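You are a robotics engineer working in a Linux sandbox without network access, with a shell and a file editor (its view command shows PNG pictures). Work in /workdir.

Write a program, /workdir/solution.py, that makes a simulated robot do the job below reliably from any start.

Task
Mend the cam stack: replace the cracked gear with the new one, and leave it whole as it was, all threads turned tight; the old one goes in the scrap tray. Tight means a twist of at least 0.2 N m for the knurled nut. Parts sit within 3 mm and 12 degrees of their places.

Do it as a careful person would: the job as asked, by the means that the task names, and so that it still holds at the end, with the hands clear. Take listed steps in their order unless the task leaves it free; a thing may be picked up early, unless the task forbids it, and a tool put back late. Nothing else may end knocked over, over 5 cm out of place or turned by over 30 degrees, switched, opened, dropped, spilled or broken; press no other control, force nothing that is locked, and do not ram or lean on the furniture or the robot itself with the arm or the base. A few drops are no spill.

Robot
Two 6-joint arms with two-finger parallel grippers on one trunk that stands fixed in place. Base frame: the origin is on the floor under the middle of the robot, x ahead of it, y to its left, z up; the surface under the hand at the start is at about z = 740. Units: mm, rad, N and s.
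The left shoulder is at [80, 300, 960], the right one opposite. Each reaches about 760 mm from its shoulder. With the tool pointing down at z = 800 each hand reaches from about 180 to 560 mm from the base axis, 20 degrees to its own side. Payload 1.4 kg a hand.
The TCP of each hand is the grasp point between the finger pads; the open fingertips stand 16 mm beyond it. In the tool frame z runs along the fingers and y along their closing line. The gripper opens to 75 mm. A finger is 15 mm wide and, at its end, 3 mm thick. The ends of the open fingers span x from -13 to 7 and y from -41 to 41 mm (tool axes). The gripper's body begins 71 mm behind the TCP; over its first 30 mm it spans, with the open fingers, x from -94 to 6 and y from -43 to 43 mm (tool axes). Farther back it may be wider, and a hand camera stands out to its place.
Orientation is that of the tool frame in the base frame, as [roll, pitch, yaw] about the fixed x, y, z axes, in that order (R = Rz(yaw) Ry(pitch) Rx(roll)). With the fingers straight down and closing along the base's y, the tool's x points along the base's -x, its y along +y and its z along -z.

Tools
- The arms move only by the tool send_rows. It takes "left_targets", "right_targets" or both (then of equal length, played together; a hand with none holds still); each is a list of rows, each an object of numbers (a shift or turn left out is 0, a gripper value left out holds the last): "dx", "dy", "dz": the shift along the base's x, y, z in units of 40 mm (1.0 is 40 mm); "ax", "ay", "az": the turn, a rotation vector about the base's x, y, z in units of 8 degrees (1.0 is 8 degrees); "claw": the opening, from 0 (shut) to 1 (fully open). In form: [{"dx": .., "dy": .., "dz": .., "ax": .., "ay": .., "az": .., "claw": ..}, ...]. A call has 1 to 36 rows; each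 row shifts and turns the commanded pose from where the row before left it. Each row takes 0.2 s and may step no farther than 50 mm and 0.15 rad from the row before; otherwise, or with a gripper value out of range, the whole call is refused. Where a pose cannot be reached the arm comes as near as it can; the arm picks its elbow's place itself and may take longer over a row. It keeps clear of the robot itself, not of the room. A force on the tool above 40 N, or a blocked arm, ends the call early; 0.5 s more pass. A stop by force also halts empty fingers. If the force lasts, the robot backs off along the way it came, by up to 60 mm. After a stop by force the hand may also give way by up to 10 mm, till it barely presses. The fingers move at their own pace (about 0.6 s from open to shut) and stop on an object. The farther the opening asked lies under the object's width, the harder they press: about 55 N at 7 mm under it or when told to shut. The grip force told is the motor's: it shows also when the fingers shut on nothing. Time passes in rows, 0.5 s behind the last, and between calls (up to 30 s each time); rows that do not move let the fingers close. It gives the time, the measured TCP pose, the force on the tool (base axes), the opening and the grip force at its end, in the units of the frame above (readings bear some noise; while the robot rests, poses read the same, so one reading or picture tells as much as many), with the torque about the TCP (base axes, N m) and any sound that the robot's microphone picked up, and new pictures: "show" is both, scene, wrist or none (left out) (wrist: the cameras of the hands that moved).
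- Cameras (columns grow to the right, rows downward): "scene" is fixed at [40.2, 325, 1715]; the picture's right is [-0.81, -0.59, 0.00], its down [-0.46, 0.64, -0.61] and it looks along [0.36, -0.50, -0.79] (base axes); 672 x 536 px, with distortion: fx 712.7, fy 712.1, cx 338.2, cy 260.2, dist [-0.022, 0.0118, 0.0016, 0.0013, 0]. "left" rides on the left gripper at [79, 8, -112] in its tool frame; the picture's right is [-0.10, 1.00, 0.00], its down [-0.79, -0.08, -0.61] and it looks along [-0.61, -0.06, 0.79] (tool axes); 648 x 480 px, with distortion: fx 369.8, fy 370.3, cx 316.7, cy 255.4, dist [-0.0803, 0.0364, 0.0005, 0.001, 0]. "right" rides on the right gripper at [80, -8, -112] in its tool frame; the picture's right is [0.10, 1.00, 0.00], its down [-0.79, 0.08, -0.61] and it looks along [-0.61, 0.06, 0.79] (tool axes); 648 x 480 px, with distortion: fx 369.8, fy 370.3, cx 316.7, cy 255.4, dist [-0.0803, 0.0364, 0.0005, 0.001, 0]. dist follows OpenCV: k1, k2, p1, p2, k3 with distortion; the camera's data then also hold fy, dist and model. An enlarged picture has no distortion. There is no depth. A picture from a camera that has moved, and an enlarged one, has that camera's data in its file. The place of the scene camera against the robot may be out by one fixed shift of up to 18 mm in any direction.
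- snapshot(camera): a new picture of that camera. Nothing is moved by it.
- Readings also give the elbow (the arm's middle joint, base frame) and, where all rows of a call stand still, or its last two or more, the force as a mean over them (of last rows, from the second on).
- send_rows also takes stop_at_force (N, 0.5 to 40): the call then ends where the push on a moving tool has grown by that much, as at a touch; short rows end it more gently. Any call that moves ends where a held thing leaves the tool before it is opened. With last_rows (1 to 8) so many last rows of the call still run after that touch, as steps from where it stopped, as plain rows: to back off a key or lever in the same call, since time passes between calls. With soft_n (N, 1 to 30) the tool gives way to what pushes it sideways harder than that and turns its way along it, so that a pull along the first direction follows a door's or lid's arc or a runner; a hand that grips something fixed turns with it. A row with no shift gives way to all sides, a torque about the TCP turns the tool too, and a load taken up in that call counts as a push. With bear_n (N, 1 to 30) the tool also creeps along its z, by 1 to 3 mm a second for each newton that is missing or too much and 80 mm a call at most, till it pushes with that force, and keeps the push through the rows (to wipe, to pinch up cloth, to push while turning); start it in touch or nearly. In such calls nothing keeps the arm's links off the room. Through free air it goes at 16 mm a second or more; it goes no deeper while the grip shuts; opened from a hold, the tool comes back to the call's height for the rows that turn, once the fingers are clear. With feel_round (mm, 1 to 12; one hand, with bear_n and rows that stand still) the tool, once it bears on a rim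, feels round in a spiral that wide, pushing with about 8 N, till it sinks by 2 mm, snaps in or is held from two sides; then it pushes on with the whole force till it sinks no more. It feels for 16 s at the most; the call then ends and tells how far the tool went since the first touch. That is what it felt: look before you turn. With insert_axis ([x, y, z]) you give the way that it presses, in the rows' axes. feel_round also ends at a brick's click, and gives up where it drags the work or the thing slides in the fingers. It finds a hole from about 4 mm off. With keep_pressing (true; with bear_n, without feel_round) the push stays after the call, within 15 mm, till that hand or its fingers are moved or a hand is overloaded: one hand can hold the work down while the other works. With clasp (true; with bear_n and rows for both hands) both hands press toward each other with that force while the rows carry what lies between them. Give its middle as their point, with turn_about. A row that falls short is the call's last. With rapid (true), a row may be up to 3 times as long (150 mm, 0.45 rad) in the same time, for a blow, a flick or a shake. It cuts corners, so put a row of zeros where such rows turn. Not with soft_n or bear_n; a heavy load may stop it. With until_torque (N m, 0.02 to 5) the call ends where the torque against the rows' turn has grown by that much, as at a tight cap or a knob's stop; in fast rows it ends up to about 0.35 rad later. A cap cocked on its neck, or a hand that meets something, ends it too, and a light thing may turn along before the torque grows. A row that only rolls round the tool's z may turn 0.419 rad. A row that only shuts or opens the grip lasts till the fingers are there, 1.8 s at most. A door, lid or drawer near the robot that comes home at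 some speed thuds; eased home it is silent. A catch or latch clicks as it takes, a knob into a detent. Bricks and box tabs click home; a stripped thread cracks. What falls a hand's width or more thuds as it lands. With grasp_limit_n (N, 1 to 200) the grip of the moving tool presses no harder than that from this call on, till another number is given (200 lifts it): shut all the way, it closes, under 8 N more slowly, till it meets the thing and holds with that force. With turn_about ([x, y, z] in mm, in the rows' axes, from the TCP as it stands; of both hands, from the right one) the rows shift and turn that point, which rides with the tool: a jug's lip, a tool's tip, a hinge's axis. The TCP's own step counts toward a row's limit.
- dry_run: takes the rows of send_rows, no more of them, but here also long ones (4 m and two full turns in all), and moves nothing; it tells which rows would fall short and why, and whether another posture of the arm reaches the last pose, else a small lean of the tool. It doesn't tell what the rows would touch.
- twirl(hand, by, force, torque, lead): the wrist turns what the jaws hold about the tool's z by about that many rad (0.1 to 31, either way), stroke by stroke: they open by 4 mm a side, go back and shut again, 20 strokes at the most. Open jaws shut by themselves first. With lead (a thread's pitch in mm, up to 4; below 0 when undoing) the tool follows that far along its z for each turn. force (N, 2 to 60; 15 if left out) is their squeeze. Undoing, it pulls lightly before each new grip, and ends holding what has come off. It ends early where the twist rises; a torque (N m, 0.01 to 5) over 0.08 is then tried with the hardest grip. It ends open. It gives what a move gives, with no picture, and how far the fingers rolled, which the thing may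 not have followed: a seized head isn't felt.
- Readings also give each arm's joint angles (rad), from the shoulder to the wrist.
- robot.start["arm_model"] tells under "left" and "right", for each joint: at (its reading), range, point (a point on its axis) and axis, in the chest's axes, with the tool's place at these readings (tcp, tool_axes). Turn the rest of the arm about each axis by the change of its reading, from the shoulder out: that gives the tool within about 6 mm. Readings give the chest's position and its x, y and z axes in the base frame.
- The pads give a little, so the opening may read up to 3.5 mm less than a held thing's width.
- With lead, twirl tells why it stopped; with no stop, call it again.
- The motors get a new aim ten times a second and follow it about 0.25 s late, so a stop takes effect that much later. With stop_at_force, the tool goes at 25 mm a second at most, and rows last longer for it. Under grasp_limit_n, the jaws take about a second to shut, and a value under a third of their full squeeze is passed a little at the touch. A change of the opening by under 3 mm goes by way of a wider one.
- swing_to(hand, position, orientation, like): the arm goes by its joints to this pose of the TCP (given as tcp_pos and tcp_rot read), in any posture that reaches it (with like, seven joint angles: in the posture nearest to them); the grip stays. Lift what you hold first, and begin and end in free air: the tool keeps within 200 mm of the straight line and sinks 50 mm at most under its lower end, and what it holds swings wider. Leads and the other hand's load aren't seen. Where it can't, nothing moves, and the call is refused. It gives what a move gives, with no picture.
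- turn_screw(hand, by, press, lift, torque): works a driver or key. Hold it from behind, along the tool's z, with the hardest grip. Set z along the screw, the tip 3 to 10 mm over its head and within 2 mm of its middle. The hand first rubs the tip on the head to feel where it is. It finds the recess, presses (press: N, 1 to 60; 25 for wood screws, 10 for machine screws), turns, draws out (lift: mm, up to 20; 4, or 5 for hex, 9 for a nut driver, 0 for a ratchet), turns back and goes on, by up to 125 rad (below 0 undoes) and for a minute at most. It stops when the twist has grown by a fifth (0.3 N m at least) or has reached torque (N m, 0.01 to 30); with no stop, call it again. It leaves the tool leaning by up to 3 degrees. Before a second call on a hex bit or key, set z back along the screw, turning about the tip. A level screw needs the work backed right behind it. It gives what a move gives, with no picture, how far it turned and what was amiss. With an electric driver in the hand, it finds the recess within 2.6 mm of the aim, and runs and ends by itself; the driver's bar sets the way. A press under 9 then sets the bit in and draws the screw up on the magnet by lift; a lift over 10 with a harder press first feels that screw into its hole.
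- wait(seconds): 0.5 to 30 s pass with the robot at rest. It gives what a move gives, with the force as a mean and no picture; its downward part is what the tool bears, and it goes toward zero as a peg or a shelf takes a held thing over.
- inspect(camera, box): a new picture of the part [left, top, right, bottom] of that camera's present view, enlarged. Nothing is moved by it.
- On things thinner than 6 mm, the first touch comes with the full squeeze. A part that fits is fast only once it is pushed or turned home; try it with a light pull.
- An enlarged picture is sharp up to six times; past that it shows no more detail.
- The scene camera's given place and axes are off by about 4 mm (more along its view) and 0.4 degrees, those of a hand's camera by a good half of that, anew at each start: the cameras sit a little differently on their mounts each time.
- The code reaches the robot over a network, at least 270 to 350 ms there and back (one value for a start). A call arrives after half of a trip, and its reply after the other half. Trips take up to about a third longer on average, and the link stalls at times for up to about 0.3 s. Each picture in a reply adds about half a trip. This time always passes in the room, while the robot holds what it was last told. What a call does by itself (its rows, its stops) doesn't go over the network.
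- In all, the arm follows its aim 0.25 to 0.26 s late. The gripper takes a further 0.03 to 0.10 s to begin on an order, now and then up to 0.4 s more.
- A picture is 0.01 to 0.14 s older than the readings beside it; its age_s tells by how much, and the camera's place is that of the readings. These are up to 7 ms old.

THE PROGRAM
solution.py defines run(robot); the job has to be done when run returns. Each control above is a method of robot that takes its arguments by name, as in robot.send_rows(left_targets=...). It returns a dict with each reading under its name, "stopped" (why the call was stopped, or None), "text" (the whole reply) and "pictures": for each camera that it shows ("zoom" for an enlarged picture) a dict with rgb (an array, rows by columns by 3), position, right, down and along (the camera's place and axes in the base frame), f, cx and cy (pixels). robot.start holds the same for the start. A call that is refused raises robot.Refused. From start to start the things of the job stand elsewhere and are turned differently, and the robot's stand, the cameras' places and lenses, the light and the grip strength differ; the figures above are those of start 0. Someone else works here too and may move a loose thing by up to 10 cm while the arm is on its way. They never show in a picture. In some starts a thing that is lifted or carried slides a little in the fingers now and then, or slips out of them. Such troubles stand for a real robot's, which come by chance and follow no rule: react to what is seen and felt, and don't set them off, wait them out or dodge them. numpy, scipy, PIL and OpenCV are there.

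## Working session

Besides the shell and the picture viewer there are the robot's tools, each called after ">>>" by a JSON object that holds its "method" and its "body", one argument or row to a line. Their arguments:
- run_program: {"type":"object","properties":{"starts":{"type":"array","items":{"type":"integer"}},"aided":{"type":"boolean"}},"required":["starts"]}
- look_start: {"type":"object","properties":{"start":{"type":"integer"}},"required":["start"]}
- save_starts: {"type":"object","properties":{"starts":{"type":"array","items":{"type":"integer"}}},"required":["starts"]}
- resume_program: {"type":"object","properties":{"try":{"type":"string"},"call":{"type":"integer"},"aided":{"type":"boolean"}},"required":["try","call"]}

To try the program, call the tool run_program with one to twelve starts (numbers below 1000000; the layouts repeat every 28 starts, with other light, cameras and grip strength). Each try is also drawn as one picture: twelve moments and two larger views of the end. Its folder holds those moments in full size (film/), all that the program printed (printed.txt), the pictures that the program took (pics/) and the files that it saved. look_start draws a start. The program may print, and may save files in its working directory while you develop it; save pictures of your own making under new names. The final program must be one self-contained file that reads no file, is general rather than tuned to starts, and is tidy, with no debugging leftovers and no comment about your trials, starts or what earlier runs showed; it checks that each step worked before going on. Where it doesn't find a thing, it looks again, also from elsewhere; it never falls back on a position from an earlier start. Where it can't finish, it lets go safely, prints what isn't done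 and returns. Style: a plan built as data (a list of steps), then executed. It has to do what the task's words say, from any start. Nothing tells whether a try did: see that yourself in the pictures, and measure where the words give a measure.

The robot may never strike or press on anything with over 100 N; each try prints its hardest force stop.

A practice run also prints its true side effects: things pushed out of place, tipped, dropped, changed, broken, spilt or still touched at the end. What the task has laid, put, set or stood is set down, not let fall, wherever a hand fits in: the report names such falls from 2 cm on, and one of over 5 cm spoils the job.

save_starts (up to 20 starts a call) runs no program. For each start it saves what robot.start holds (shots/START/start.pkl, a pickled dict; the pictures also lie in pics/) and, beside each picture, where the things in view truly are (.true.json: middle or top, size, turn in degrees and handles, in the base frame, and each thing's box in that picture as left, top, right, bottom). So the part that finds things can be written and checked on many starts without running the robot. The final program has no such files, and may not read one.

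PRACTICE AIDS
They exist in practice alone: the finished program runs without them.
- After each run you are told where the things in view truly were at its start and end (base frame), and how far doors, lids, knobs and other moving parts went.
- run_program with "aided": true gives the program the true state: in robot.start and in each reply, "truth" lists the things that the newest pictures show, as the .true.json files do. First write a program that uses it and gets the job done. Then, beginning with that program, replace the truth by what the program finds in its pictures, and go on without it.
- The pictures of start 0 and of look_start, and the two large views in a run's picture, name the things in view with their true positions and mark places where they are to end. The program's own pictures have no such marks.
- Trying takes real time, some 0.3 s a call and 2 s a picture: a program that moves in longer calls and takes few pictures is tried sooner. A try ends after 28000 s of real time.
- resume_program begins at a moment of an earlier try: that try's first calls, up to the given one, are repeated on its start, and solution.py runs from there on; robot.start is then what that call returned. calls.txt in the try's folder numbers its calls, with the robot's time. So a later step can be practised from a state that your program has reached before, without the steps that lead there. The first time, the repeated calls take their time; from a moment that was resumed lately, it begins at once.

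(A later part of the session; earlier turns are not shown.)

```bash
cd /workdir && sed -n 1,370p src/e_job.py
```

```text
# ---------------------------------------------------------------- the job

WORLD = np.eye(4)
HEADING, STEEP = -35, 33
HEADINGS = range(-100, 150, 5)
LEANS = (-33, 41)
HOVER = TABLE + 50
IDLE_PLACE = np.array([300.0, 340.0, 1030.0])
SQUEEZE, HARDEST = 35, 200
TIGHT = 0.38    # N m as read at the wrist, which is well over the 0.2 asked for
RESTING = (30, 30, 0.3, 0.005, 0.005, 1)
THREADED = (0.4, 0.4, 0.3, 0.005, 0.005, 1)
CLIMBING = (0.25, 0.25, 3, 0.01, 0.01, 1)
HELD = (0.4, 0.4, 1, 0.015, 0.015, 1)
SPOTS = sorted(((x, y) for x in range(-204, 69, 17) for y in range(-229, 170, 17)),
               key=lambda p: np.hypot(p[0] + 68, p[1] + 110))
LOOKOUTS = [(x, y, heading) for x in (-200, -100, 10) for y, heading in ((-190, -15), (90, 15))]


@dataclass(eq=False)
class Part:
    """A thing of the job: what it may be, the height of its top on the stack, and where it was last seen."""
    shapes: list
    seat: float = None
    X: np.ndarray = None
    lost: bool = False

    @property
    def shape(self):
        return self.shapes[0]

    @property
    def on_shaft(self):
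        return not self.lost and np.hypot(*self.X[:2, 3]) < 8

    @property
    def depth(self):
        """How far down its wall the fingertips go."""
        return 9 if self.shape is NUT else min(0.56 * self.shape.height, 6.5)

    @property
    def opening(self):
        return 2 * self.shape.radius + 15


def shaft(above):
    """The bodies of what sticks out of a part whose top is at this height."""
    pieces = ((SHOULDER, tube(6.4, above, SHOULDER)), (KEY_TOP, box((-9.3, -5), (-2.3, 2.3), (above + 1, KEY_TOP))),
              (STUD_TOP - 1, tube(4.3, max(above, SHOULDER), STUD_TOP)))
    return [body for top, body in pieces if above < top]


def less_shaft(view, X):
    return view.without(WORLD, shaft(X[2, 3] if np.hypot(*X[:2, 3]) < 8 else BOSS))


def spare_stud(T):
    """T, or so much higher that the gripper's underside stays off the stud."""
    return raised(T, max(0, UNDERSIDE + 2 - apply(inv(T), (0, 0, STUD_TOP))[2]))


def clearance(points, X, half, radius, top, wall=np.inf):
    """How far the points keep from an upright block with round corners, which is hollow if it has a wall."""
    P = apply(inv(X), points)
    d = abs(P[:, :2]) - half
    outside = norm(np.maximum(d, 0), axis=1) + np.minimum(d.max(1), 0) - radius
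    return np.max([outside, -wall - outside, P[:, 2] - top], axis=0).min()


def stack_hides(X, T):
    """Whether the stack stands between X and the camera of the hand at T."""
    line = np.linspace(X[:3, 3], apply(T, MOUNT[:3, 3]), 20)
    return ((norm(line[:, :2], axis=1) < 45) & (line[:, 2] < STUD_TOP + 15)).any()


def about(A, B, mm, degrees):
    d = offset(A, B)
    return norm(d[:3]) < mm and norm(d[3:]) < rad(degrees)


class Job:
    def __init__(self, robot):
        self.arm = Arm(robot)
        stacked = lambda shapes, seat: Part(list(shapes), seat, flat(0, 0, seat))
        self.old, self.plate, self.nut = stacked([OLD_GEAR], 790), stacked([PLATE], 858), stacked([NUT], 872.5)
        self.cams = [stacked(CAMS, seat) for seat in range(800, 851, 10)]
        self.new, self.tray = Part([NEW_GEAR], 790, WORLD, True), Part([TRAY], None, WORLD, True)
        self.parts = [self.old, self.new, *self.cams, self.plate, self.nut, self.tray]
        self.held = self.grip = None
        self.lean = 10

    # ------------------------------------------------------------ seeing

    def top(self):
        return max((p for p in self.parts if p.on_shaft and p is not self.held), key=lambda p: p.X[2, 3], default=None)

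    def placed(self, skip=None):
        """The things known to lie on the table."""
        return [p for p in self.parts if not (p.lost or p.on_shaft or p is self.held or p is skip)]

    def measure(self, view, shape, X, spread, reach=8, turned=None):
        """Where a thing is that should be at X to within spread, or None. What stands still also teaches the arm."""
        view = less_shaft(view, X)
        guess, score = spot_part(view, shape, X, reach, turned or shape.swing)
        if score < 0.27:
            return None
        if shape is TRAY:
            return guess
        fit = fit_part(view, shape, guess)
        if fit.share < 0.45 or fit.count < 55:
            return None
        X = X @ flat(0, 0, 0, yaw_of(inv(X) @ fit.X))
        if spread is not HELD:
            self.arm.learn(view, fit, X, spread)
        return blend(X, spread, fit, spread in (HELD, RESTING))

    def less_stack(self, view):
        top = self.top()
        return view.without(WORLD, [tube(26, BASE_TOP + 10, top.X[2, 3] if top else BOSS), *shaft(BOSS)])

    def sight_base(self, view, reach=0):
        X = flat(0, 0, BASE_TOP)
        guess, score = spot_base(view, X, reach) if reach else (X, 1)
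        fit = fit_base(view if reach else self.less_stack(view), guess)
        if score > 0.2 and fit.count > 25 and fit.share > 0.45:
            self.arm.learn(view, fit, X, np.r_[[0.2] * 3, [0.001] * 3], trusted=True)
            return True

    def sight(self):
        """Look, and correct the grip and the arm by what shows. Returns the view less the hand and its load."""
        view = self.arm.view()
        if self.held:
            shape, X = self.held.shape, self.arm.tool() @ self.grip
            seen = self.measure(view, shape, X, HELD)
            if seen is None:
                seen = self.measure(view, shape, X, HELD, 16, 180)
            if seen is not None:
                X, self.grip = seen, inv(self.arm.tool()) @ seen
            view = view.without(X, [shape.body])
        self.sight_base(view)
        return view

    def identify(self, view, part):
        """Tell which of the cams this is, so that it goes back where it was."""
        scores = [spot_part(less_shaft(view, part.X), shape, part.X, 8, 15)[1] for shape in part.shapes]
        if max(scores) > 0.4:
            part.shapes = [part.shapes[np.argmax(scores)]]
            for other in self.cams:
                other.shapes = [shape for shape in other.shapes if other is part or shape is not part.shape]

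    def seen(self, view, part, guesses, spread, reach=8, turned=None):
        """Whether the part shows at the best of these poses; if so, note where."""
        X = guesses[0]
        if len(guesses) > 1:
            X = max(guesses, key=lambda X: spot_part(less_shaft(view, X), part.shape, X, reach, 18)[1])
        X = self.measure(view, part.shape, X, spread, reach, turned)
        if X is not None:
            part.X, part.lost = X, False
        return X is not None

    def seen_again(self, view, part, turned=20):
        """Whether the part is still about where it was."""
        if len(part.shapes) > 1:
            self.identify(view, part)
        if len(part.shapes) > 1:
            return False
        if not part.on_shaft:
            return self.seen(self.less_stack(view), part, [part.X], RESTING, 14, turned)
        if part.shape is not NUT and abs(part.X[2, 3] - part.seat) < 2:
            return self.seen(view, part, [flat(0, 0, part.seat)], THREADED)
        return self.seen(view, part, [flat(0, 0, part.X[2, 3], yaw_of(part.X))], CLIMBING)

    def seen_on_shaft(self, part):
        """Look for a part at every height where it can come to rest on the shaft."""
        self.travel(hand_at((0, 0, 900), HEADING, self.lean))
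        view = self.sight()
        if len(part.shapes) > 1:
            self.identify(view, part)
        seat = min(part.seat - part.shape.height, THREAD_TOP)
        feet = [foot for foot in (seat, seat + 8, KEY_TOP, SHOULDER, THREAD_TOP, STUD_TOP) if foot >= seat]
        guesses = [flat(0, 0, foot + part.shape.height, yaw_of(part.X) * (foot >= KEY_TOP)) for foot in feet]
        return self.seen(view, part, guesses, CLIMBING, 6, 18)

    def find(self, part):
        """Search from here, then from places ever farther from where the part was last."""
        shape, ruled_out = part.shape, [box((-300, 400), (KIT_BORDER + 40, 700), [TABLE])]
        part.lost = True
        if part.X[2, 3] > BOSS and np.hypot(*part.X[:2, 3]) < 40 and self.seen_on_shaft(part):
            return
        lookouts = sorted(LOOKOUTS, key=lambda p: np.hypot(p[0] + 40 - part.X[0, 3], p[1] - part.X[1, 3]))
        for lookout in (None, *lookouts):
            if lookout:
                self.travel(hand_at((*lookout[:2], 930), lookout[2], self.lean))
            known = [apply(p.X, p.shape.body) for p in self.placed(self.tray)]
            view = self.less_stack(self.sight()).without(WORLD, ruled_out + known * (part is self.nut))
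            X = flat(*apply(view.T, (0, 0, 0.8 * (view.T[2, 3] - TABLE)))[:2], TABLE + shape.height)
            X, score = spot_nut(view, X, 200) if part is self.nut else spot_part(view, shape, X, 200, 180)
            if score > 0.35:
                if self.seen_lying(X) if part is self.nut else self.seen_close_up(part, X):
                    return
                ruled_out.append(apply(X, shape.body))
        raise Trouble(f"the {shape.name} is nowhere to be seen")

    def close_up(self, shape, X, heading, lean):
        """A look at what lies at X, from as near to that heading and lean as the hand can get; or None."""
        options = ((abs(h - heading) + 4 * abs(tilt - lean) + 50 * k, T)
                   for h in HEADINGS[::2] for tilt in (self.lean, 2, 22, 33, 39)
                   for k, T in enumerate(self.facing(hand_axes(h, tilt), shape, X)) if not stack_hides(X, T))
        T = self.choose(options)
        if T is not None:
            self.travel(T, None if self.held else OPEN)
            return self.less_stack(self.sight())

    def seen_close_up(self, part, X):
        view = self.close_up(part.shape, X, 0, self.lean)
        return view is not None and self.seen(view, part, [X], RESTING, 25, 180)

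    def seen_lying(self, X):
        """Tell how the nut lies near X, from a flat look and a steep one."""
        scores = 0
        for heading, lean in ((50, 39), (-30, 2)):
            view = self.close_up(NUT, X, heading, lean)
            if view is None:
                return False
            more, poses = zip(*lies_of_nut(view, X))
            scores += np.array(more)
        if scores.max() > 0.25:
            self.nut.X, self.nut.lost = poses[np.argmax(scores)], False
        return not self.nut.lost

    def facing(self, R, shape, X):
        """Poses of the hand with these axes, near to far, from which a thing at X shows just past the fingertips."""
        sight = (130 + 1.3 * shape.radius) * np.array([0, -0.42, 1])
        return [pose(X[:3, 3] - R @ apply(self.arm.mount, far * sight), R) for far in (1, 1.15, 1.35, 1.6, 1.9)]

    # ------------------------------------------------------------ moving

    def room(self, points, skip=None):
        """How far these points keep from the known things."""
        blocks = [(WORLD, (0, 0), 27, STUD_TOP), (flat(8, 0, 0), (45, 62), 0, BASE_TOP),
                  (flat(36, 0, 0), (9, 55), 0, POST_TOP)]
        for part in self.placed(skip):
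            X, top = flat(*part.X[:2, 3], 0, yaw_of(part.X)), part.X[2, 3]
            blocks.append((X, TRAY.rim.max(0)[:2] - 8, 8, top, 3) if part is self.tray else
                          (X, (0, 0), part.shape.radius, top))
        return min((points[:, 1] - RIGHT_BORDER).min(), *(clearance(points, *block) for block in blocks))

    def outline(self, gap):
        """Points on the hand, its camera and its load, in the tool's frame."""
        cuts = np.reshape(fingers(gap), (-1, 2, 2, 3))
        load = apply(self.grip, self.held.shape.body) if self.held else np.zeros((0, 3))
        return np.r_[np.linspace(cuts[:, 0], cuts[:, 1], 3).reshape(-1, 3), HAND_BODY, load]

    def choose(self, options, gap=OPEN, skip=None):
        """The cheapest of these (cost, pose) that the hand can take, or None. Want of room adds to the cost."""
        outline, best, least = self.outline(gap), None, np.inf
        for cost, T in sorted(options, key=lambda option: option[0]):
            if cost < least and self.arm.reaches(T):
                room = self.room(apply(T, outline), skip)
                cost += 20 * max(0, 7 - room)
                if room > 1 and cost < least:
                    best, least = T, cost
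        return best

    def check(self, stopped):
        if self.held and self.arm.gap < 2 * self.held.shape.radius - 11:
            part, self.held = self.held, None
            part.X, part.lost = self.arm.tool() @ self.grip, True
            raise Trouble(f"the {part.shape.name} slipped from the fingers")
        if stopped:
            raise Trouble(stopped)

    def travel(self, goal, gap=None):
        """Up, across at the least height that clears all things, and down; the fingers move while it is up."""
        arm = self.arm
        start, outline = arm.tool(), np.r_[self.outline(arm.gap), self.outline(gap or arm.gap)]
        outline = outline[outline[:, 2] > -180]
        for height in np.arange(HOVER, 960, 12):
            ends = [arm.eased(raised(T, max(0, height - tip_height(T)))) for T in (start, goal)]
            up, over = (arm.true(q, arm.x) for q in ends)
            count = int(max(norm(offset(up, over)[:3]) / 40, norm(offset(up, over)[3:]) / 0.13)) + 1
            if all(self.room(apply(arm.true(q, arm.x), outline)) > 7 for q in np.linspace(*ends, 4 * count + 1)):
                break
        rise = int(abs(up[2, 3] - start[2, 3]) / 30) + 1
        way = [arm.reading(between(start, up, (k + 1) / rise)) for k in range(rise)]
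        self.check(arm.send(way + [arm.links.forward(q) for q in np.linspace(*ends, count + 1)[1:]]))
        if gap and abs(gap - arm.gap) > 2:
            self.check(arm.send([], gap))
        self.check(arm.glide(arm.true(arm.eased(goal), arm.x), 25))

    def settle(self, goal, within=1.0, tries=3, step=8):
        """Go to the goal by the readings. Returns how far the hand stays off it."""
        for _ in range(tries):
            if norm(self.arm.miss(goal) * (1, 1, 0.8)) < within:
                break
            self.check(self.arm.glide(goal, step))
        return self.arm.miss(goal)

    def release(self):
        part, self.held = self.held, None
        part.X = self.arm.tool() @ self.grip
        self.check(self.arm.send([], part.opening))

    # ------------------------------------------------------------ taking and placing

    def grasp_for(self, part):
        """The hand's pose on a part, so that it will have the usual heading when the keyway faces the key."""
        yaw = yaw_of(part.X)
        X = flat(*part.X[:3, 3], yaw) if part.on_shaft else part.X

        def grasp(heading, lean):
            return X @ hand_at((0, 0, -part.depth), heading - yaw, lean)

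        if part.on_shaft:
            steep = part is self.old or grasp(HEADING, self.lean)[2, 3] < spare_stud(grasp(HEADING, self.lean))[2, 3] - 2.5
            return spare_stud(grasp(0, STEEP) if steep else grasp(HEADING, self.lean))
        wanted = HEADING + (yaw if part is not self.nut else 0)
        usual = STEEP if part is self.old else self.lean
        options = ((abs(wrap(h - wanted)) + 4 * abs(lean - usual), grasp(h, lean))
                   for h in HEADINGS for lean in range(usual % 4, 42, 4))
        T = self.choose(options, part.opening, part)
        if T is None:
            raise Trouble(f"the hand cannot get at the {part.shape.name}")
        return T

    def take(self, part):
        arm = self.arm
        if self.held is part:
            return
        looked = False
        for _ in range(7):
            if part.lost:
                self.find(part)
            if part is self.nut and tilt_of(part.X) > 30:
                self.turn_nut_over()
                continue
            T = self.grasp_for(part)
            hover = raised(T, part.depth + 14 if part.on_shaft else HOVER - TABLE - 10)
            if looked and about(hover, arm.tool(), 9, 12):
                break
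            self.travel(hover, part.opening)
            looked = self.seen_again(self.sight(), part)
            part.lost = not looked
        else:
            raise Trouble(f"the {part.shape.name} is not where it seemed to be")
        self.settle(T, 1.3, 5)
        self.check(arm.send([], 0, grasp_limit_n=SQUEEZE))
        if abs(arm.gap - 2 * part.shape.radius + 2) > 7:
            part.lost = True
            raise Trouble(f"the fingers missed the {part.shape.name}")
        self.seen_again(self.sight(), part, part.shape.swing)
        depth = -apply(inv(part.X) @ arm.tool(), TIP)[2]
        if not 2.5 < depth < part.shape.height - 1:
            raise Trouble(f"the fingers came to the wrong height on the {part.shape.name}")
        self.held, self.grip = part, inv(arm.tool()) @ part.X
        if part.on_shaft:
            self.draw_off()

    def turn_nut_over(self):
        """Grip the tumbled nut across its head and swing it as far toward upright as the hand can lean."""
        arm, nut = self.arm, self.nut
        tilt, facing = tilt_of(nut.X), np.degrees(np.arctan2(nut.X[1, 2], nut.X[0, 2]))
        ways = [(h, 1) for h in HEADINGS] + [(h, -1) for h in HEADINGS] if tilt > 150 else [
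            (wrap(facing), 1), (wrap(facing + 180), -1)]

        def grasp(heading, lean):
            T = hand_at(apply(nut.X, (0, 0, -NUT.wall / 2)), heading, lean) @ flat(0, 0, 7)
            return raised(T, max(0, TABLE + 1.5 - apply(T, self.outline(nut.opening))[:, 2].min()))
```

```bash
cd /workdir && sed -n 371,740p src/e_job.py
```

```text
        def swung(lean, way):
            return np.clip(lean + way * tilt, *LEANS)

        options = [(abs(h - 25) / 10 + max(lean, 0) / 3 - abs(swung(lean, way) - lean), grasp(h, lean), h, lean, way)
                   for h, way in ways for lean in np.linspace(*LEANS, 8)]
        T = self.choose((option[:2] for option in options), nut.opening, nut)
        if T is None:
            raise Trouble("the hand cannot get at the tumbled nut")
        heading, lean, way = next(option[2:] for option in options if option[1] is T)
        self.travel(raised(T, 35), nut.opening)
        lies = lies_of_nut(self.less_stack(self.sight()), nut.X, 12)
        score, X = max(lies, key=lambda lie: lie[1][:3, 2] @ nut.X[:3, 2])
        nut.X = X if score > 0.04 else nut.X
        self.settle(grasp(heading, lean), 1.3, 4)
        nut.lost = True
        self.check(arm.send([], 0, grasp_limit_n=SQUEEZE))
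        if abs(arm.gap - 25) > 4:
            raise Trouble("the fingers missed the tumbled nut")
        self.held, self.grip = nut, inv(arm.tool()) @ nut.X
        try:
            lowered = (raised(T, TABLE + 1 - apply(T, self.outline(arm.gap))[:, 2].min())
                       for spot, _ in zip(self.free_spots(), range(12))
                       for T in (hand_at((*spot, TABLE), h, swung(lean, way)) for h in HEADINGS[::3]))
            T = self.choose((abs(heading_of(T)) + k / 3, T) for k, T in enumerate(lowered))
            T = arm.tool() if T is None else T
            self.travel(raised(T, 20))
            self.settle(T, 1.5, 2)
            self.release()
        finally:
            self.held = None
        self.check(arm.glide(raised(T, 45), 20))

    def draw_off(self):
        """Lift the held part off the shaft."""
        part, T = self.held, self.arm.tool()
        X = T @ self.grip
        goal = flat(-X[0, 3], -X[1, 3], STUD_TOP + 9 + part.shape.height - X[2, 3]) @ T
        self.check(self.arm.glide(goal, 9))
        if self.arm.miss(goal)[2] > 4 and self.settle(goal)[2] > 4:
            self.release()
            part.lost = True
            raise Trouble(f"the {part.shape.name} sticks on the shaft")

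    def held_at(self, x, y, floor, heading, tilt=0):
        """The hand's pose, with that heading, that rests the part on this floor, level or tilted by more lean."""
        shape = self.held.shape
        X = flat(x, y, floor + shape.height + shape.radius * abs(np.sin(rad(tilt))), heading)
        return X @ pose(R=euler((0, -tilt, 0))) @ flat(0, 0, 0, -heading_of(inv(self.grip))) @ inv(self.grip)

    def preview(self, T, shape, X):
        """Go where the camera sees past the load to X, with the hand turned as in T, and look."""
        views = self.facing(T[:3, :3], shape, X)
        T = self.choose(((50 * k, T) for k, T in enumerate(views)), self.arm.gap)
        self.travel(raised(views[-1], 40) if T is None else T)
        return self.less_stack(self.sight())

    def set_down(self, T, floor):
        part = self.held
        self.travel(raised(T, 25))
        if self.settle(raised(T, -1), 1.5, 2)[2] < -6:
            raise Trouble(f"the {part.shape.name} meets something")
        self.release()
        part.X = flat(*part.X[:2, 3], floor + part.shape.height, yaw_of(part.X))
        self.check(self.arm.glide(raised(T, 40), 20))
        part.lost = not self.seen_again(self.sight(), part)

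    def free_spots(self, taken=()):
        """Places on the mat with room for a part, and for the hand that takes it up again."""
        for x, y in SPOTS:
            if self.room(np.array([(x, y, TABLE)])) > 39 and all(np.hypot(x - u, y - v) > 50 for u, v in taken):
                later = hand_at((x, y, TABLE + 5), HEADING, self.lean)
                if self.arm.reaches(later) and self.room(apply(later, self.outline(OPEN))) > 7:
                    yield x, y

    def park(self):
        """Set the held part down on a free spot of the mat, turned for an easy grip later."""
        wanted = heading_of(inv(self.grip)) if self.held is not self.nut else HEADING
        taken = []
        for x, y in self.free_spots(taken):
            spot = flat(x, y, TABLE)
            T = self.choose((abs(wrap(h - wanted)), self.held_at(x, y, TABLE, h)) for h in HEADINGS)
            if T is not None:
                if is_free(self.preview(T, NEW_GEAR, spot), spot, 35):
                    return self.set_down(self.held_at(x, y, TABLE, heading_of(T)), TABLE)
                taken.append((x, y))
        raise Trouble("there is no free spot on the mat")

    def into_tray(self):
        """The hand's pose that rests the held part in the tray: in the middle and level, if the arm reaches."""
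        options = ((abs(h) + 4 * np.hypot(x, y) + 8 * abs(tilt),
                    self.held_at(*apply(self.tray.X, (x, y, 0))[:2], TRAY_FLOOR, h, tilt))
                   for x in (0, -18, 18) for y in (0, -10, 10) for tilt in (0, 4, 8, 12, -8, -16)
                   for h in range(-60, 91, 15))
        return self.choose(options, self.held.opening)

    def in_tray(self, part):
        inside = TRAY.rim.max(0)[:2] - 20
        return not (part.lost or self.tray.lost) and (abs(apply(inv(self.tray.X), part.X[:3, 3])[:2]) < inside).all()

    def threading_pose(self, foot, yaw=0):
        """The hand's pose that holds the part on the shaft's axis with its foot at this height."""
        heading = heading_of(inv(self.grip)) if self.held is not self.nut else HEADING
        return self.held_at(0, 0, foot, heading + yaw)

    def grip_suits(self):
        T = self.threading_pose(STUD_TOP + 7)
        return abs(heading_of(T) - HEADING) < 27 and self.arm.reaches(T) and -T[2, 2] > np.cos(rad(25))

    def align(self, foot, yaw=0):
        """Bring the held part over the shaft's axis, by sight."""
        for _ in range(4):
            self.sight_top(self.sight())
            goal = self.threading_pose(foot, yaw)
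            if norm(self.arm.miss(goal) * (1, 1, 0.3)) < 0.7 and about(goal, self.arm.tool(), 5, 2):
                break
            self.check(self.arm.glide(goal, 5))
            self.settle(goal, 0.6)

    def sight_top(self, view):
        top = self.top()
        if top and len(top.shapes) == 1:
            self.seen_again(view, top)

    def lower_past(self, edge, foot):
        """Lower the held part's foot past an edge of the shaft. Returns the yaw at which it went."""
        part = self.held
        for yaw in (0, 0, 7, -7, 0, 14, -14) if edge == KEY_TOP else (0,) * 6:
            if self.settle(self.threading_pose(foot, yaw), 1.5, 2, 5)[2] > -3:
                return yaw
            view = self.arm.view()
            self.sight_base(view.without(self.arm.tool() @ self.grip, [part.shape.body]))
            X = self.arm.tool() @ self.grip
            if abs(X[2, 3] - part.shape.height - edge) < 2.5:
                X = self.measure(view, part.shape, raised(X, edge + part.shape.height - X[2, 3]), (3, 3, 0.3, 0.02, 0.02, 1))
                self.grip = self.grip if X is None else inv(self.arm.tool()) @ X
            self.settle(self.threading_pose(edge + 4), 1)
            self.align(edge + 3)
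        self.draw_off()
        self.park()
        raise Trouble(f"the {part.shape.name} does not go onto the shaft")

    # ------------------------------------------------------------ turning the nut

    def sweep(self):
        """The lean, and the first and last heading, of the widest stroke about the stud."""
        runs = []
        for lean in (8, 11, 5, 14):
            free = "".join("x" if all(self.arm.reaches(hand_at((0, 0, z), h, lean)) for z in (861, 879)) else " " for h in HEADINGS)
            run = max(free.split(" "), key=len)
            first = HEADINGS[free.index(run)]
            runs.append((min(len(run), 34), -abs(lean - 8), lean, first, first + 5 * len(run) - 5))
        return max(runs)[2:]

    def close_on_nut(self, heading, lean, force):
        """Turn the open hand back to this heading, look at the nut and grip it."""
        arm, nut = self.arm, self.nut

        def grasp(heading, above=0):
            return hand_at((0, 0, nut.X[2, 3] - nut.depth + above), heading, lean)

        if norm(arm.miss(grasp(heading_of(arm.tool())))) < 14:
            headings = np.linspace(heading_of(arm.tool()), heading, 11)
            self.check(arm.send([arm.reading(grasp(h, 3)) for h in headings], nut.opening, rapid=True))
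        else:
            self.travel(grasp(heading, nut.depth + 12), nut.opening)
        if not self.seen_again(self.sight(), nut):
            raise Trouble("the nut is not to be seen")
        self.settle(grasp(heading), 1.5, 2)
        self.check(arm.send([], 0, grasp_limit_n=force))
        if abs(arm.gap - 25) > 4:
            raise Trouble("the fingers missed the nut")

    def stroke(self, first, last, lean, push, **options):
        """Turn the gripped nut from one heading to the other, following its thread."""
        arm = self.arm
        height = tip_height(arm.tool()) - push
        headings = np.linspace(first, last, int(abs(last - first) / (20 if options.get("rapid") else 8)) + 2)[1:]
        return arm.send([arm.reading(hand_at((0, 0, height + PITCH * (h - first) / 360), h, lean)) for h in headings], **options)

    # ------------------------------------------------------------ the steps

    def make_room(self):
        """The other hand only has to keep out of the way."""
        robot = self.arm.robot
        shift = (IDLE_PLACE - robot.start[IDLE_HAND + "_tcp_pos"]) / 40 / 10
        reply = robot.send_rows(**{IDLE_HAND + "_targets": [dict(zip(("dx", "dy", "dz"), shift.tolist()))] * 10})
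        if norm(IDLE_PLACE - reply[IDLE_HAND + "_tcp_pos"]) > 50:
            print("The idle hand did not get all the way aside.")

    def survey(self):
        """Find the stack, and learn the arm's errors from several sides of it."""
        arm = self.arm
        for place in (None, (-60, 0), (-60, -120), (-60, 120), (-160, 0)):
            if place:
                self.travel(hand_at((*place, 960), 0, 15))
            if self.sight_base(arm.view(), 200):
                break
        else:
            raise Trouble("the stack is nowhere to be seen")
        sightings = 0
        for x, y, z, heading, lean in ((-70, 0, 940, 0, 5), (-20, 20, 905, -45, 10), (-10, -20, 905, 70, 8), (0, 0, 900, 110, 10)):
            self.travel(hand_at((x, y, z), heading, lean))
            view = arm.view()
            sightings += bool(self.sight_base(view, 40)) + bool(self.sight_base(view))
            self.seen(view, self.nut, [flat(0, 0, self.nut.seat)], THREADED)
        if sightings < 5:
            raise Trouble("the stack's base is not to be seen")
        self.lean = next((lean for lean in (10, 13, 16) if arm.reaches(hand_at((0, 0, 892), HEADING, lean - 1))), 19)

    def unscrew(self):
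        arm, nut = self.arm, self.nut
        lean, first, last = self.sweep()
        for _ in range(40):
            seated = nut.X[2, 3] < nut.seat + 1
            self.close_on_nut(first, lean, 35 if seated else 15)
            grip = inv(arm.tool()) @ nut.X
            self.stroke(first, last, lean, -1, **({"until_torque": 1.5} if seated else {"rapid": True}))
            nut.X = raised(nut.X, PITCH * (heading_of(arm.tool()) - first) / 360)
            if nut.X[2, 3] > THREAD_TOP + NUT.height - 2.5:
                before = arm.tool()
                arm.glide(raised(before, 8), 5)
                if arm.tool()[2, 3] > before[2, 3] + 3.5 and arm.gap > 20:
                    self.held, self.grip = nut, grip
                    return self.draw_off()
                arm.glide(before, 8)
        raise Trouble("the nut does not come off")

    def set_aside(self, part):
        self.take(part)
        self.park()

    def scrap(self, part):
        tray = self.tray
        if not self.held and self.in_tray(part):
            return
        self.take(part)
        for _ in range(4):
            if tray.lost:
                self.find(tray)
            X, T = tray.X, self.into_tray()
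            if T is None:
                self.park()
                raise Trouble("the tray is out of reach")
            tray.lost = not self.seen_again(self.preview(T, TRAY, X), tray)
            T = self.into_tray()
            if T is not None and not tray.lost and about(X, tray.X, 10, 20):
                self.set_down(T, TRAY_FLOOR)
                break
        if self.held or not self.in_tray(part):
            raise Trouble(f"the {part.shape.name} is not in the tray")

    def fit(self, part):
        """Thread a part onto the shaft and lower it to its seat; the nut, to the start of the thread."""
        seat = THREAD_TOP if part is self.nut else part.seat - part.shape.height
        for _ in range(4):
            self.take(part)
            if self.grip_suits():
                break
            self.park()
        else:
            raise Trouble(f"no grip on the {part.shape.name} suits the shaft")
        self.travel(self.threading_pose(STUD_TOP + 9))
        self.align(STUD_TOP + 4)
        yaw = 0
        for edge in (STUD_TOP, SHOULDER, KEY_TOP):
            if edge > seat:
                yaw = self.lower_past(edge, max(edge - 6, seat))
        self.settle(spare_stud(self.threading_pose(seat - 1, yaw)), 1.5, 2)
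        self.release()
        self.check(self.arm.glide(raised(self.arm.tool(), 14)))
        part.X = flat(0, 0, seat + part.shape.height)
        if not self.seen(self.sight(), part, [part.X], CLIMBING) or abs(part.X[2, 3] - part.shape.height - seat) > 2:
            part.lost = True
            raise Trouble(f"the {part.shape.name} is not on its seat")

    def tighten(self):
        """Spin the nut down with a light grip; near the plate, turn it by feel till it stands fast."""
        arm, nut = self.arm, self.nut
        lean, last, first = self.sweep()
        for _ in range(30):
            near = nut.X[2, 3] < nut.seat + 1.5
            self.close_on_nut(first, lean, HARDEST if near else 12)
            self.stroke(first, last + 10, lean, 2, **({"until_torque": 0.2} if near else {"rapid": True}))
            while near and arm.gap > 20 and heading_of(arm.tool()) > last:
                if arm.twist > TIGHT and not arm.send([]) and arm.twist > TIGHT:
                    return self.check(arm.send([], nut.opening))
                heading = heading_of(arm.tool())
                self.stroke(heading, heading - 6, lean, 0)
            nut.X = raised(nut.X, PITCH * (heading_of(arm.tool()) - first) / 360)
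        raise Trouble("the nut does not get tight")

    def straighten(self):
        """The nut can drag the top cams round against the key. If so, turn them back and tighten again."""
        arm, cam = self.arm, self.cams[-1]
        grasp = hand_at((0, 0, cam.seat - cam.depth), HEADING, self.lean)
        for _ in range(4):
            self.travel(raised(grasp, 22), cam.opening)
            view = self.sight().without(WORLD, [apply(flat(0, 0, p.seat), p.shape.body) for p in (self.plate, self.nut)])
            guess, _ = spot_part(view, cam.shape, flat(0, 0, cam.seat), 4, 24)
            fit = fit_part(view, cam.shape, flat(0, 0, cam.seat, yaw_of(guess)))
            if fit.count < 55:
                raise Trouble("the top cam is not to be seen")
            if abs(yaw_of(fit.X)) < 8.5:
                return
            self.settle(flat(0, 0, 0, yaw_of(fit.X)) @ grasp, 1.3, 5)
            self.check(arm.send([], 0, grasp_limit_n=SQUEEZE))
            self.check(arm.send([arm.reading(flat(0, 0, 0, -share * yaw_of(fit.X)) @ arm.tool()) for share in (0.4, 0.8, 1.15)]))
            self.check(arm.send([], cam.opening))
            self.check(arm.glide(raised(grasp, 45)))
            self.tighten()
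        raise Trouble("the top cam stays askew")

    def withdraw(self):
        self.travel(hand_at((-150, -60, 930), 0, self.lean), OPEN)

    def recover(self):
        """After a trouble: empty fingers open, so that nothing is dragged along."""
        if not self.held:
            self.arm.send([], 68)


def plan(job):
    """The steps in their order: (what it does, the method, its arguments)."""
    return [("move the other hand aside", job.make_room),
            ("find the stack", job.survey),
            ("find the new gear", job.find, job.new),
            ("find the scrap tray", job.find, job.tray),
            ("unscrew the nut", job.unscrew),
            ("set the nut aside", job.set_aside, job.nut),
            ("set the pressure plate aside", job.set_aside, job.plate),
            *((f"set cam {k + 1} aside", job.set_aside, cam) for k, cam in reversed(list(enumerate(job.cams)))),
            ("scrap the cracked gear", job.scrap, job.old),
            ("fit the new gear", job.fit, job.new),
            *((f"fit cam {k + 1}", job.fit, cam) for k, cam in enumerate(job.cams)),
            ("fit the pressure plate", job.fit, job.plate),
            ("put the nut on", job.fit, job.nut),
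            ("tighten the nut", job.tighten),
            ("straighten the cams", job.straighten),
            ("clear the hand", job.withdraw)]


def attempt(job, name, step, *arguments):
    for _ in range(5):
        try:
            step(*arguments)
            return True
        except Trouble as trouble:
            print(f"{name}: {trouble}")
            job.recover()
    return False


def run(robot):
    job = Job(robot)
    steps = plan(job)
    for k, step in enumerate(steps):
        if not attempt(job, *step):
            if job.held:
                attempt(job, "let go", job.park)
            attempt(job, *steps[-1])
            print("Not done:", "; ".join(name for name, *_ in steps[k:]))
            return
    print("The cam stack is mended.")
```

```bash
cd /workdir && grep -n "=== 9" -A45 runs/022_start77/out.txt | cut -c1-200 | head -90; cat dev/harness.py; cat dev/lib.py; cat mk.sh
```

```text
259:=== 9 set cam 4 aside  call 139 t 258 wall 394
260-  140 t261 send n10   -> tip [ -2.3  -0.2 883.8] h -34.9 lean 10.2 lead [ 2.7 -0.7  2.3] gap 63.0 F [-2. -2. -0.] Mz 0.02 
261-  141 t263 send n3   -> tip [ -0.7  -0.5 841.1] h -34.8 lean 9.6 lead [-0.1 -1.5  0. ] gap 63.0 F [ 0. -0.  0.] Mz -0.04 
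262-  142 look
263-       learn base y [ 0.2 -0.4  1. ] [ 0.1 -0.2] n 129 share 0.95 tip moved [-0.3  0.4 -0.6] 
264-  143 t265 send n4   -> tip [ -0.2   0.2 890.7] h -34.7 lean 9.6 lead [ 0.2 -0.1  9.2] gap 63.0 F [-1. -0. -1.] Mz -0.02 
265-  144 t266 send n2   -> tip [ -0.1  -0.2 901.4] h -35.0 lean 10.0 lead [ 0.3 -0.4  7.8] gap 63.0 F [-0. -0. -1.] Mz 0.00 
266-  145 look
267-       learn base y [ 0.1 -0.1 -0.4] [-0.1 -0.3] n 97 share 0.83 tip moved [-0.  -0.   0.2] 
268-     red cam climb spot 0.01  NONE at [  0.   0. 830.] [0. 0. 0.]
269-  146 look
270-       learn base y [ 0.1 -0.1 -0.4] [ 0.1 -0.1] n 103 share 0.86 tip moved [-0.   0.   0.1] 
271-     wide red cam [111.8 119.7 750. ] [  0.   0. 168.] 0.17
272-  147 t271 send n9   -> tip [ 11.2  85.4 927.9] h 12.9 lean 21.6 lead [-0.3  3.2  2.5] gap 63.0 F [1. 0. 2.] Mz -0.05 
273-  148 t272 send n2   -> tip [ 10.2  89.6 930.4] h 14.0 lean 21.8 lead [-1.6  2.8  1.1] gap 63.0 F [-2. -1. -1.] Mz 0.00 
274-  149 look
275-       weak base 17 0.67
276-     wide red cam [118.7 181.7 750. ] [  0.   0. 168.] 0.19
277-  150 t276 send n5   -> tip [-98.7  90.6 927.9] h 15.0 lean 10.0 lead [-1.3 -0.5  1.9] gap 63.0 F [2. 1. 0.] Mz 0.03 
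278-  151 t277 send n2   -> tip [-99.7  89.4 929.4] h 15.2 lean 10.0 lead [-0.6  0.9  4. ] gap 63.0 F [ 1.  0. -0.] Mz 0.02 
279-  152 look
280-       learn base y [-0.   0.7  0.8] [ 0.6 -0.5] n 121 share 0.86 tip moved [-0.1 -0.4 -0.4] 
281-     wide red cam [ 88.  188.1 750. ] [   0.    0. -156.] 0.19
282-  153 t280 send n5   -> tip [-199.2   90.6  927.1] h 15.2 lean 9.7 lead [-0.9 -0.5  3.1] gap 63.0 F [0. 1. 1.] Mz 0.00 
283-  154 t281 send n2   -> tip [-200.    90.   930.3] h 15.1 lean 9.9 lead [-1.  -0.3  3.6] gap 63.0 F [-0.  0. -0.] Mz 0.01 
284-  155 look
285-       learn base y [-1.2  1.7  3. ] [ 1.5 -1.2] n 72 share 0.82 tip moved [-0.  -0.9 -0.5] 
286-     wide red cam [ 74.5 183.9 750. ] [  0.   0. -84.] 0.17
287-  156 t286 send n11   -> tip [   9.1 -190.   928.7] h -15.2 lean 10.3 lead [1.3 2.  2. ] gap 63.0 F [-2. -1. -1.] Mz -0.01 
288-  157 t287 send n2   -> tip [  10.9 -190.   930.2] h -15.0 lean 10.1 lead [0.4 1.7 1.7] gap 63.0 F [-2.  0. -1.] Mz 0.00 
289-  158 look
290-       learn base y [-1.3 -0.4 -0.8] [-0.3  0.2] n 30 share 0.61 tip moved [0.6 0.2 0.6] 
291-     wide red cam [ 250.1 -243.2  750. ] [0. 0. 0.] 0.07
292-  159 t290 send n5   -> tip [-100.4 -191.9  924.1] h -14.8 lean 9.4 lead [-0.2  0.6  5.3] gap 63.0 F [2. 0. 0.] Mz -0.02 
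293-  160 t291 send n2   -> tip [ -99.6 -189.9  930.7] h -15.2 lean 10.2 lead [0.3 0.6 6.3] gap 63.0 F [-1. -0. -1.] Mz 0.01 
294-  161 look
295-       learn base y [-0.7 -1.9  0.1] [-0.4 -0.2] n 117 share 0.85 tip moved [-0.   0.8  0.1] 
296-     wide red cam [-116.8  -94.3  750. ] [0. 0. 0.] 0.10
297-  162 t294 send n5   -> tip [-195.6 -190.7  929.1] h -15.1 lean 10.1 lead [-4.6  0.4  0.8] gap 63.0 F [ 2. -1.  1.] Mz 0.00 
298-  163 t296 send n2   -> tip [-200.9 -189.7  930.3] h -14.8 lean 9.9 lead [-3.6  0.1  0.5] gap 63.0 F [ 1. -0.  1.] Mz 0.03 
299-  164 look
300-       learn base y [-2.3 -2.1  1.9] [-0.7 -0.2] n 112 share 0.81 tip moved [0.3 0.5 0.1] 
301-     wide red cam [-117.7  -94.4  750. ] [0. 0. 0.] 0.08
302-set cam 4 aside: the red cam is nowhere to be seen
303-  165 t298 send n2 claw 68  -> tip [-201.2 -189.2  930.6] h -14.9 lean 9.9 lead [-3.1  0.3  0.3] gap 67.8 F [ 0.  0. -0.] Mz -0.01 
304-  166 t301 send n9   -> tip [  1.3  -4.1 900.9] h -35.0 lean 9.9 lead [-0.9  3.2 -0.6] gap 67.8 F [-3. -2. -0.] Mz 0.04 


# ================================================================ dev harness
import pickle, time, io, base64, sys, types, traceback, contextlib, zlib
np.set_printoptions(precision=2, suppress=True, linewidth=220)
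LOG = []
DEV = dict(truth=None, c=None, pic=0, t0=time.time(), time=0)
SHAPES = {s.name: s for s in (*CAMS, OLD_GEAR, NEW_GEAR, PLATE, NUT, TRAY)}
def _e(X): return '%s %s' % (X[:3, 3].round(1), Rotation.from_matrix(X[:3, :3]).as_euler('xyz', degrees=True).round(1))
def _h(T): return 'tip %s h %.1f lean %.1f' % (apply(T, TIP).round(1), heading_of(T), np.degrees(np.arccos(-T[2, 2])))
class Rec:
    def __init__(s, robot):
        s.r = robot; s.start = robot.start; s.Refused = robot.Refused; s._log('start', {}, robot.start)
    def _log(s, name, kw, r):
        d = {k: v for k, v in r.items() if k != 'pictures' and not k.startswith('left_')}
        d['pictures'] = {c: {k: v for k, v in p.items() if k != 'rgb'} for c, p in r.get('pictures', {}).items()}
        for c, p in r.get('pictures', {}).items():
            if c == HAND or c == 'zoom': cv2.imwrite('i%04d.png' % len(LOG), p['rgb'][:, :, ::-1]); DEV['pic'] = len(LOG)
        if r.get('truth'): DEV['truth'] = r['truth']
        DEV['time'] = r.get('time', DEV['time'])
        if DEV['c'] is None and r.get('truth'):
            DEV['c'] = np.array([t for t in r['truth'] if t['name'] == 'cracked gear'][0]['centre']) * [1, 1, 0]
        LOG.append(dict(name=name, kw=kw, r=d, wall=time.time()))
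        if 'out of reach' in r.get('text', ''): print('!!!!! OUT OF REACH', r['text'][:300])
    def __getattr__(s, name):
        def f(**kw):
            r = getattr(s.r, name)(**kw); s._log(name, kw, r); return r
        return f
def _wrap(owner, name, after):
    f = getattr(owner, name) if isinstance(owner, type) else owner[name]
    def g(*a, **k):
        r = f(*a, **k); after(r, *a, **k); return r
    setattr(owner, name, g) if isinstance(owner, type) else owner.__setitem__(name, g)
def _send(r, arm, way, gap=None, **o):
    x = LOG[-1]['r']
    print('  %d t%.0f send n%d %s %s -> %s lead %s gap %.1f F %s Mz %.2f %s' % (len(LOG) - 1, DEV['time'], len(LOG[-1]['kw'].get(HAND + '_targets', [])), '' if gap is None else 'claw %.0f' % gap, o or '', _h(arm.tool()),
          (arm.aim[:3, 3] - arm.read[:3, 3]).round(1), arm.gap, np.round(x[HAND + '_ft_force']), arm.twist, r or ''))
_wrap(Arm, 'send', _send)
def _view(r, arm):
    LOG[-1]['cam'] = r.T; LOG[-1]['tool'] = arm.tool(); LOG[-1]['gap'] = arm.gap; LOG[-1]['balance'] = arm.balance; print('  %d look' % (len(LOG) - 1))
_wrap(Arm, 'view', _view)
_learn = Arm.learn
def learn(arm, view, fit, X, spread, trusted=False):
    a = arm.tool(); y = offset(X, fit.X); _learn(arm, view, fit, X, spread, trusted); b = arm.tool()
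    print('       learn%s y %s %s n %d share %.2f tip moved %s %s' % (' base' if trusted else '', y[:3].round(1), np.degrees(y[3:5]).round(1), fit.count, fit.share, (apply(b, TIP) - apply(a, TIP)).round(1), 'REJECTED' if np.allclose(a, b, atol=1e-9) else ''))
Arm.learn = learn
def _spot(r, view, shape, X, reach, turned): DEV['spot'] = r[1]; reach >= 40 and print('     wide', shape.name, _e(r[0]), '%.2f' % r[1])
_wrap(globals(), 'spot_part', _spot)
def _fit(r, *a): DEV['fit'] = r
_wrap(globals(), 'fit_part', _fit)
def _base(r, *a): (r.count > 10 and (r.count <= 25 or r.share <= .45)) and print('       weak base', r.count, '%.2f' % r.share)
_wrap(globals(), 'fit_base', _base)
_wrap(globals(), 'spot_base', lambda r, *a: print('     spot base', r[0][:2, 3], '%.2f' % r[1]))
def _lies(r, *a):
    t = [t for t in DEV['truth'] or [] if t['name'] == 'knurled nut']; LOG[-1]['lies'] = a[1]
    print('     lies', *('%.2f tilt %.0f az %.0f;' % (s, tilt_of(X), np.degrees(np.arctan2(X[1, 2], X[0, 2]))) for s, X in sorted(r, key=lambda o: -o[0])[:4]), 'up %.2f down %.2f' % (r[0][0], r[1][0]),
          t and DEV['c'] is not None and 'TRUE tilt %s off %s' % (t[0]['tilt'], (apply(max(r, key=lambda o: o[0])[1], (0, 0, -7.5)) + DEV['c'] - t[0]['centre']).round(1)))
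_wrap(globals(), 'lies_of_nut', _lies)
_wrap(globals(), 'spot_nut', lambda r, *a: print('     wide nut', r[0][:2, 3], '%.2f' % r[1]))
_wrap(globals(), 'is_free', lambda r, v, X, R: print('     free', X[:2, 3], r))
def _truth(shape, X):
    if not DEV['truth'] or DEV['c'] is None: return ''
    name = 'pattern cam' if shape in CAMS else 'scrap' if shape is TRAY else shape.name
    ts = [t for t in DEV['truth'] if t['name'] == name]
    if not ts: return ''
    if shape is TRAY: return 'TRUE off %s yaw %.0f' % ((X[:2, 3] - ts[0]['top'][:2] + DEV['c'][:2]).round(1), wrap(2 * (yaw_of(X) - ts[0]['yaw'])) / 2)
    m = apply(X, (0, 0, -shape.height / 2)) + DEV['c']; t = min(ts, key=lambda t: norm(m - t['centre']))
    return 'TRUE off %s yaw %.0f tilt %s' % ((m - t['centre']).round(1), wrap(yaw_of(X) - t['yaw'] - 90), t['tilt'])
def _measure(r, job, view, shape, X, spread, *a):
    f = DEV.pop('fit', None); LOG[-1].setdefault('measures', []).append((shape.name, X, spread, a, r))
    kind = {HELD: 'held', RESTING: 'rest', THREADED: 'thr', CLIMBING: 'climb'}.get(tuple(spread), 'other')
    print('     %s %s spot %.2f %s %s' % (shape.name, kind, DEV['spot'], '' if f is None else 'n %d share %.2f' % (f.count, f.share), 'NONE at ' + _e(X) if r is None else _e(r) + ' d ' + str((r[:3, 3] - X[:3, 3]).round(1)) + ' ' + _truth(shape, r)))
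_wrap(Job, 'measure', _measure)
class _P(pickle.Pickler):
    def persistent_id(s, o):
        if isinstance(o, Shape): return o.name
        if isinstance(o, Rec): return 'robot'
        if isinstance(o, type) and o.__name__ in ('Job', 'Arm', 'Part', 'Links'): return o.__name__
    def reducer_override(s, o):
        if isinstance(o, (Job, Arm, Part, Links)): return object.__new__, (type(o),), o.__dict__
        return NotImplemented
def _dump(job, k):
    b = io.BytesIO(); _P(b, 2).dump((job, k, DEV['c']))
    print(k, len(LOG) - 1, base64.b64encode(zlib.compress(b.getvalue())).decode(), file=open('state.txt', 'a'))
def _load(robot):
    class U(pickle.Unpickler):
        def persistent_load(s, n): return robot if n == 'robot' else SHAPES.get(n) or globals()[n]
    return U(io.BytesIO(zlib.decompress(base64.b64decode(STATE)))).load()
_attempt, _run, _plan, _Job = attempt, run, plan, Job
def _tr():
    t = DEV['truth'] or []
    xs = sorted([x for x in t if x['name'] in ('knurled nut', 'pressure plate', 'pattern cam', 'new gear', 'cracked gear') and norm(np.array(x['centre'][:2]) - DEV['c'][:2]) < 10], key=lambda x: -x['centre'][2])
    return ' '.join('%d' % x['yaw'] for x in xs) + ' xyz ' + ' '.join('%d,%d,%d' % tuple(np.array(x['centre']) - DEV['c']) for x in xs[:4])
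_wrap(Job, 'stroke', lambda r, *a, **k: print('     S', _tr()))
_wrap(Job, 'straighten', lambda r, *a, **k: print('STRAIGHT', _tr()))
_wrap(Job, 'tighten', lambda r, *a, **k: print('TIGHT', _tr()))
def attempt(job, name, step, *a):
    names = [s[0] for s in _plan(job)]; k = names.index(name) if name in names else -1
    print('=== %d %s  call %d t %.0f wall %.0f' % (k, name, len(LOG) - 1, DEV['time'], time.time() - DEV['t0'])); _dump(job, k); pickle.dump(LOG, open('log.pkl', 'wb'))
    if k == STOP: raise SystemExit
    return _attempt(job, name, step, *a)
def run(robot):
    global Job, plan
    with open('out.txt', 'w', buffering=1) as fh, contextlib.redirect_stdout(fh):
        try:
            robot = Rec(robot)
            if STATE:
                job, k, DEV['c'] = _load(robot)
                for step in _plan(job)[k:]:
                    if not attempt(job, *step): print('FAILED'); break
            else: _run(robot)
        except SystemExit: pass
        except Exception: traceback.print_exc(file=fh)
        print('END t %.0f wall %.0f' % (DEV['time'], time.time() - DEV['t0'])); pickle.dump(LOG, open('log.pkl', 'wb'))
    for l in open('out.txt'):
        if not l.startswith((' ', '===')): print(l.rstrip())
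import glob,os
_d=os.path.dirname(os.path.abspath(__file__))
for _f in sorted(glob.glob(_d+'/../src/*.py')): exec(compile(open(_f).read(),_f,'exec'),globals())
np.set_printoptions(precision=2,suppress=True,linewidth=200)
def draw(view,X,edges,img=None,col=(255,0,255),k=2):
    if img is None: img=cv2.resize(np.nan_to_num(view.rgb).clip(0,255).astype(np.uint8),None,fx=k,fy=k,interpolation=cv2.INTER_CUBIC)
    P,D=edges(view.eye(X))
    for u in (view.pixels(X,P)+.5)*k-.5:
        if 0<=u[0]<img.shape[1]-1 and 0<=u[1]<img.shape[0]-1: img[int(round(u[1])),int(round(u[0]))]=col
    return img
def save(name,ims,nc):
    h=max(i.shape[0] for i in ims); w=max(i.shape[1] for i in ims); M=np.zeros((h*((len(ims)+nc-1)//nc),w*nc,3),np.uint8)
    for k,i in enumerate(ims): M[h*(k//nc):h*(k//nc)+i.shape[0],w*(k%nc):w*(k%nc)+i.shape[1]]=i
    cv2.imwrite(name,M[:,:,::-1])
import pickle
def logof(run): return pickle.load(open(_d+'/../runs/%s/log.pkl'%run,'rb'))
def viewof(run,k,L=None,bare=False):
    L=L or logof(run); e=L[k]; p=dict(e['r']['pictures'][HAND]); p['rgb']=cv2.imread(_d+'/../runs/%s/i%04d.png'%(run,k))[:,:,::-1]
    v=View(p,e['balance']); v.T=e['cam'].copy()
    if bare: return v
    pieces=[np.r_[a,b] for cuts in fingers(e['gap']) for a,b in zip(cuts,cuts[1:])]
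    return v.without(e['tool'],[*pieces,box((-100,12),(-70,70),(UNDERSIDE+1,-90))])
def crop(view,X,edges,half=80,k=4,col=(255,0,255),more=()):
    im=draw(view,X,edges,None,col,k)
    for X2,e2,c2 in more: im=draw(view,X2,e2,im,c2,k)
    u=view.pixels(X,np.zeros((1,3)))[0].round().astype(int); im=np.pad(im,((half*k,)*2,(half*k,)*2,(0,0)))
    return im[u[1]*k:(u[1]+2*half)*k,u[0]*k:(u[0]+2*half)*k]
#!/bin/bash
# mk.sh final | mk.sh STOP [run step]
cd /workdir
if [ "$1" = final ]; then cat src/*.py > solution.py; exit; fi
(cat src/*.py dev/harness.py; echo "STOP=${1:-99}"
if [ -n "$2" ]; then l=$(grep -a "^$3 " runs/$2/state.txt | tail -1); echo "STATE='$(echo $l | cut -d' ' -f3)'"; echo "resume at log index $(echo $l | cut -d' ' -f2)" >&2; else echo "STATE=None"; fi; [ -f dev/extra.py ] && cat dev/extra.py ) > solution.py
python3 -m py_compile solution.py
```

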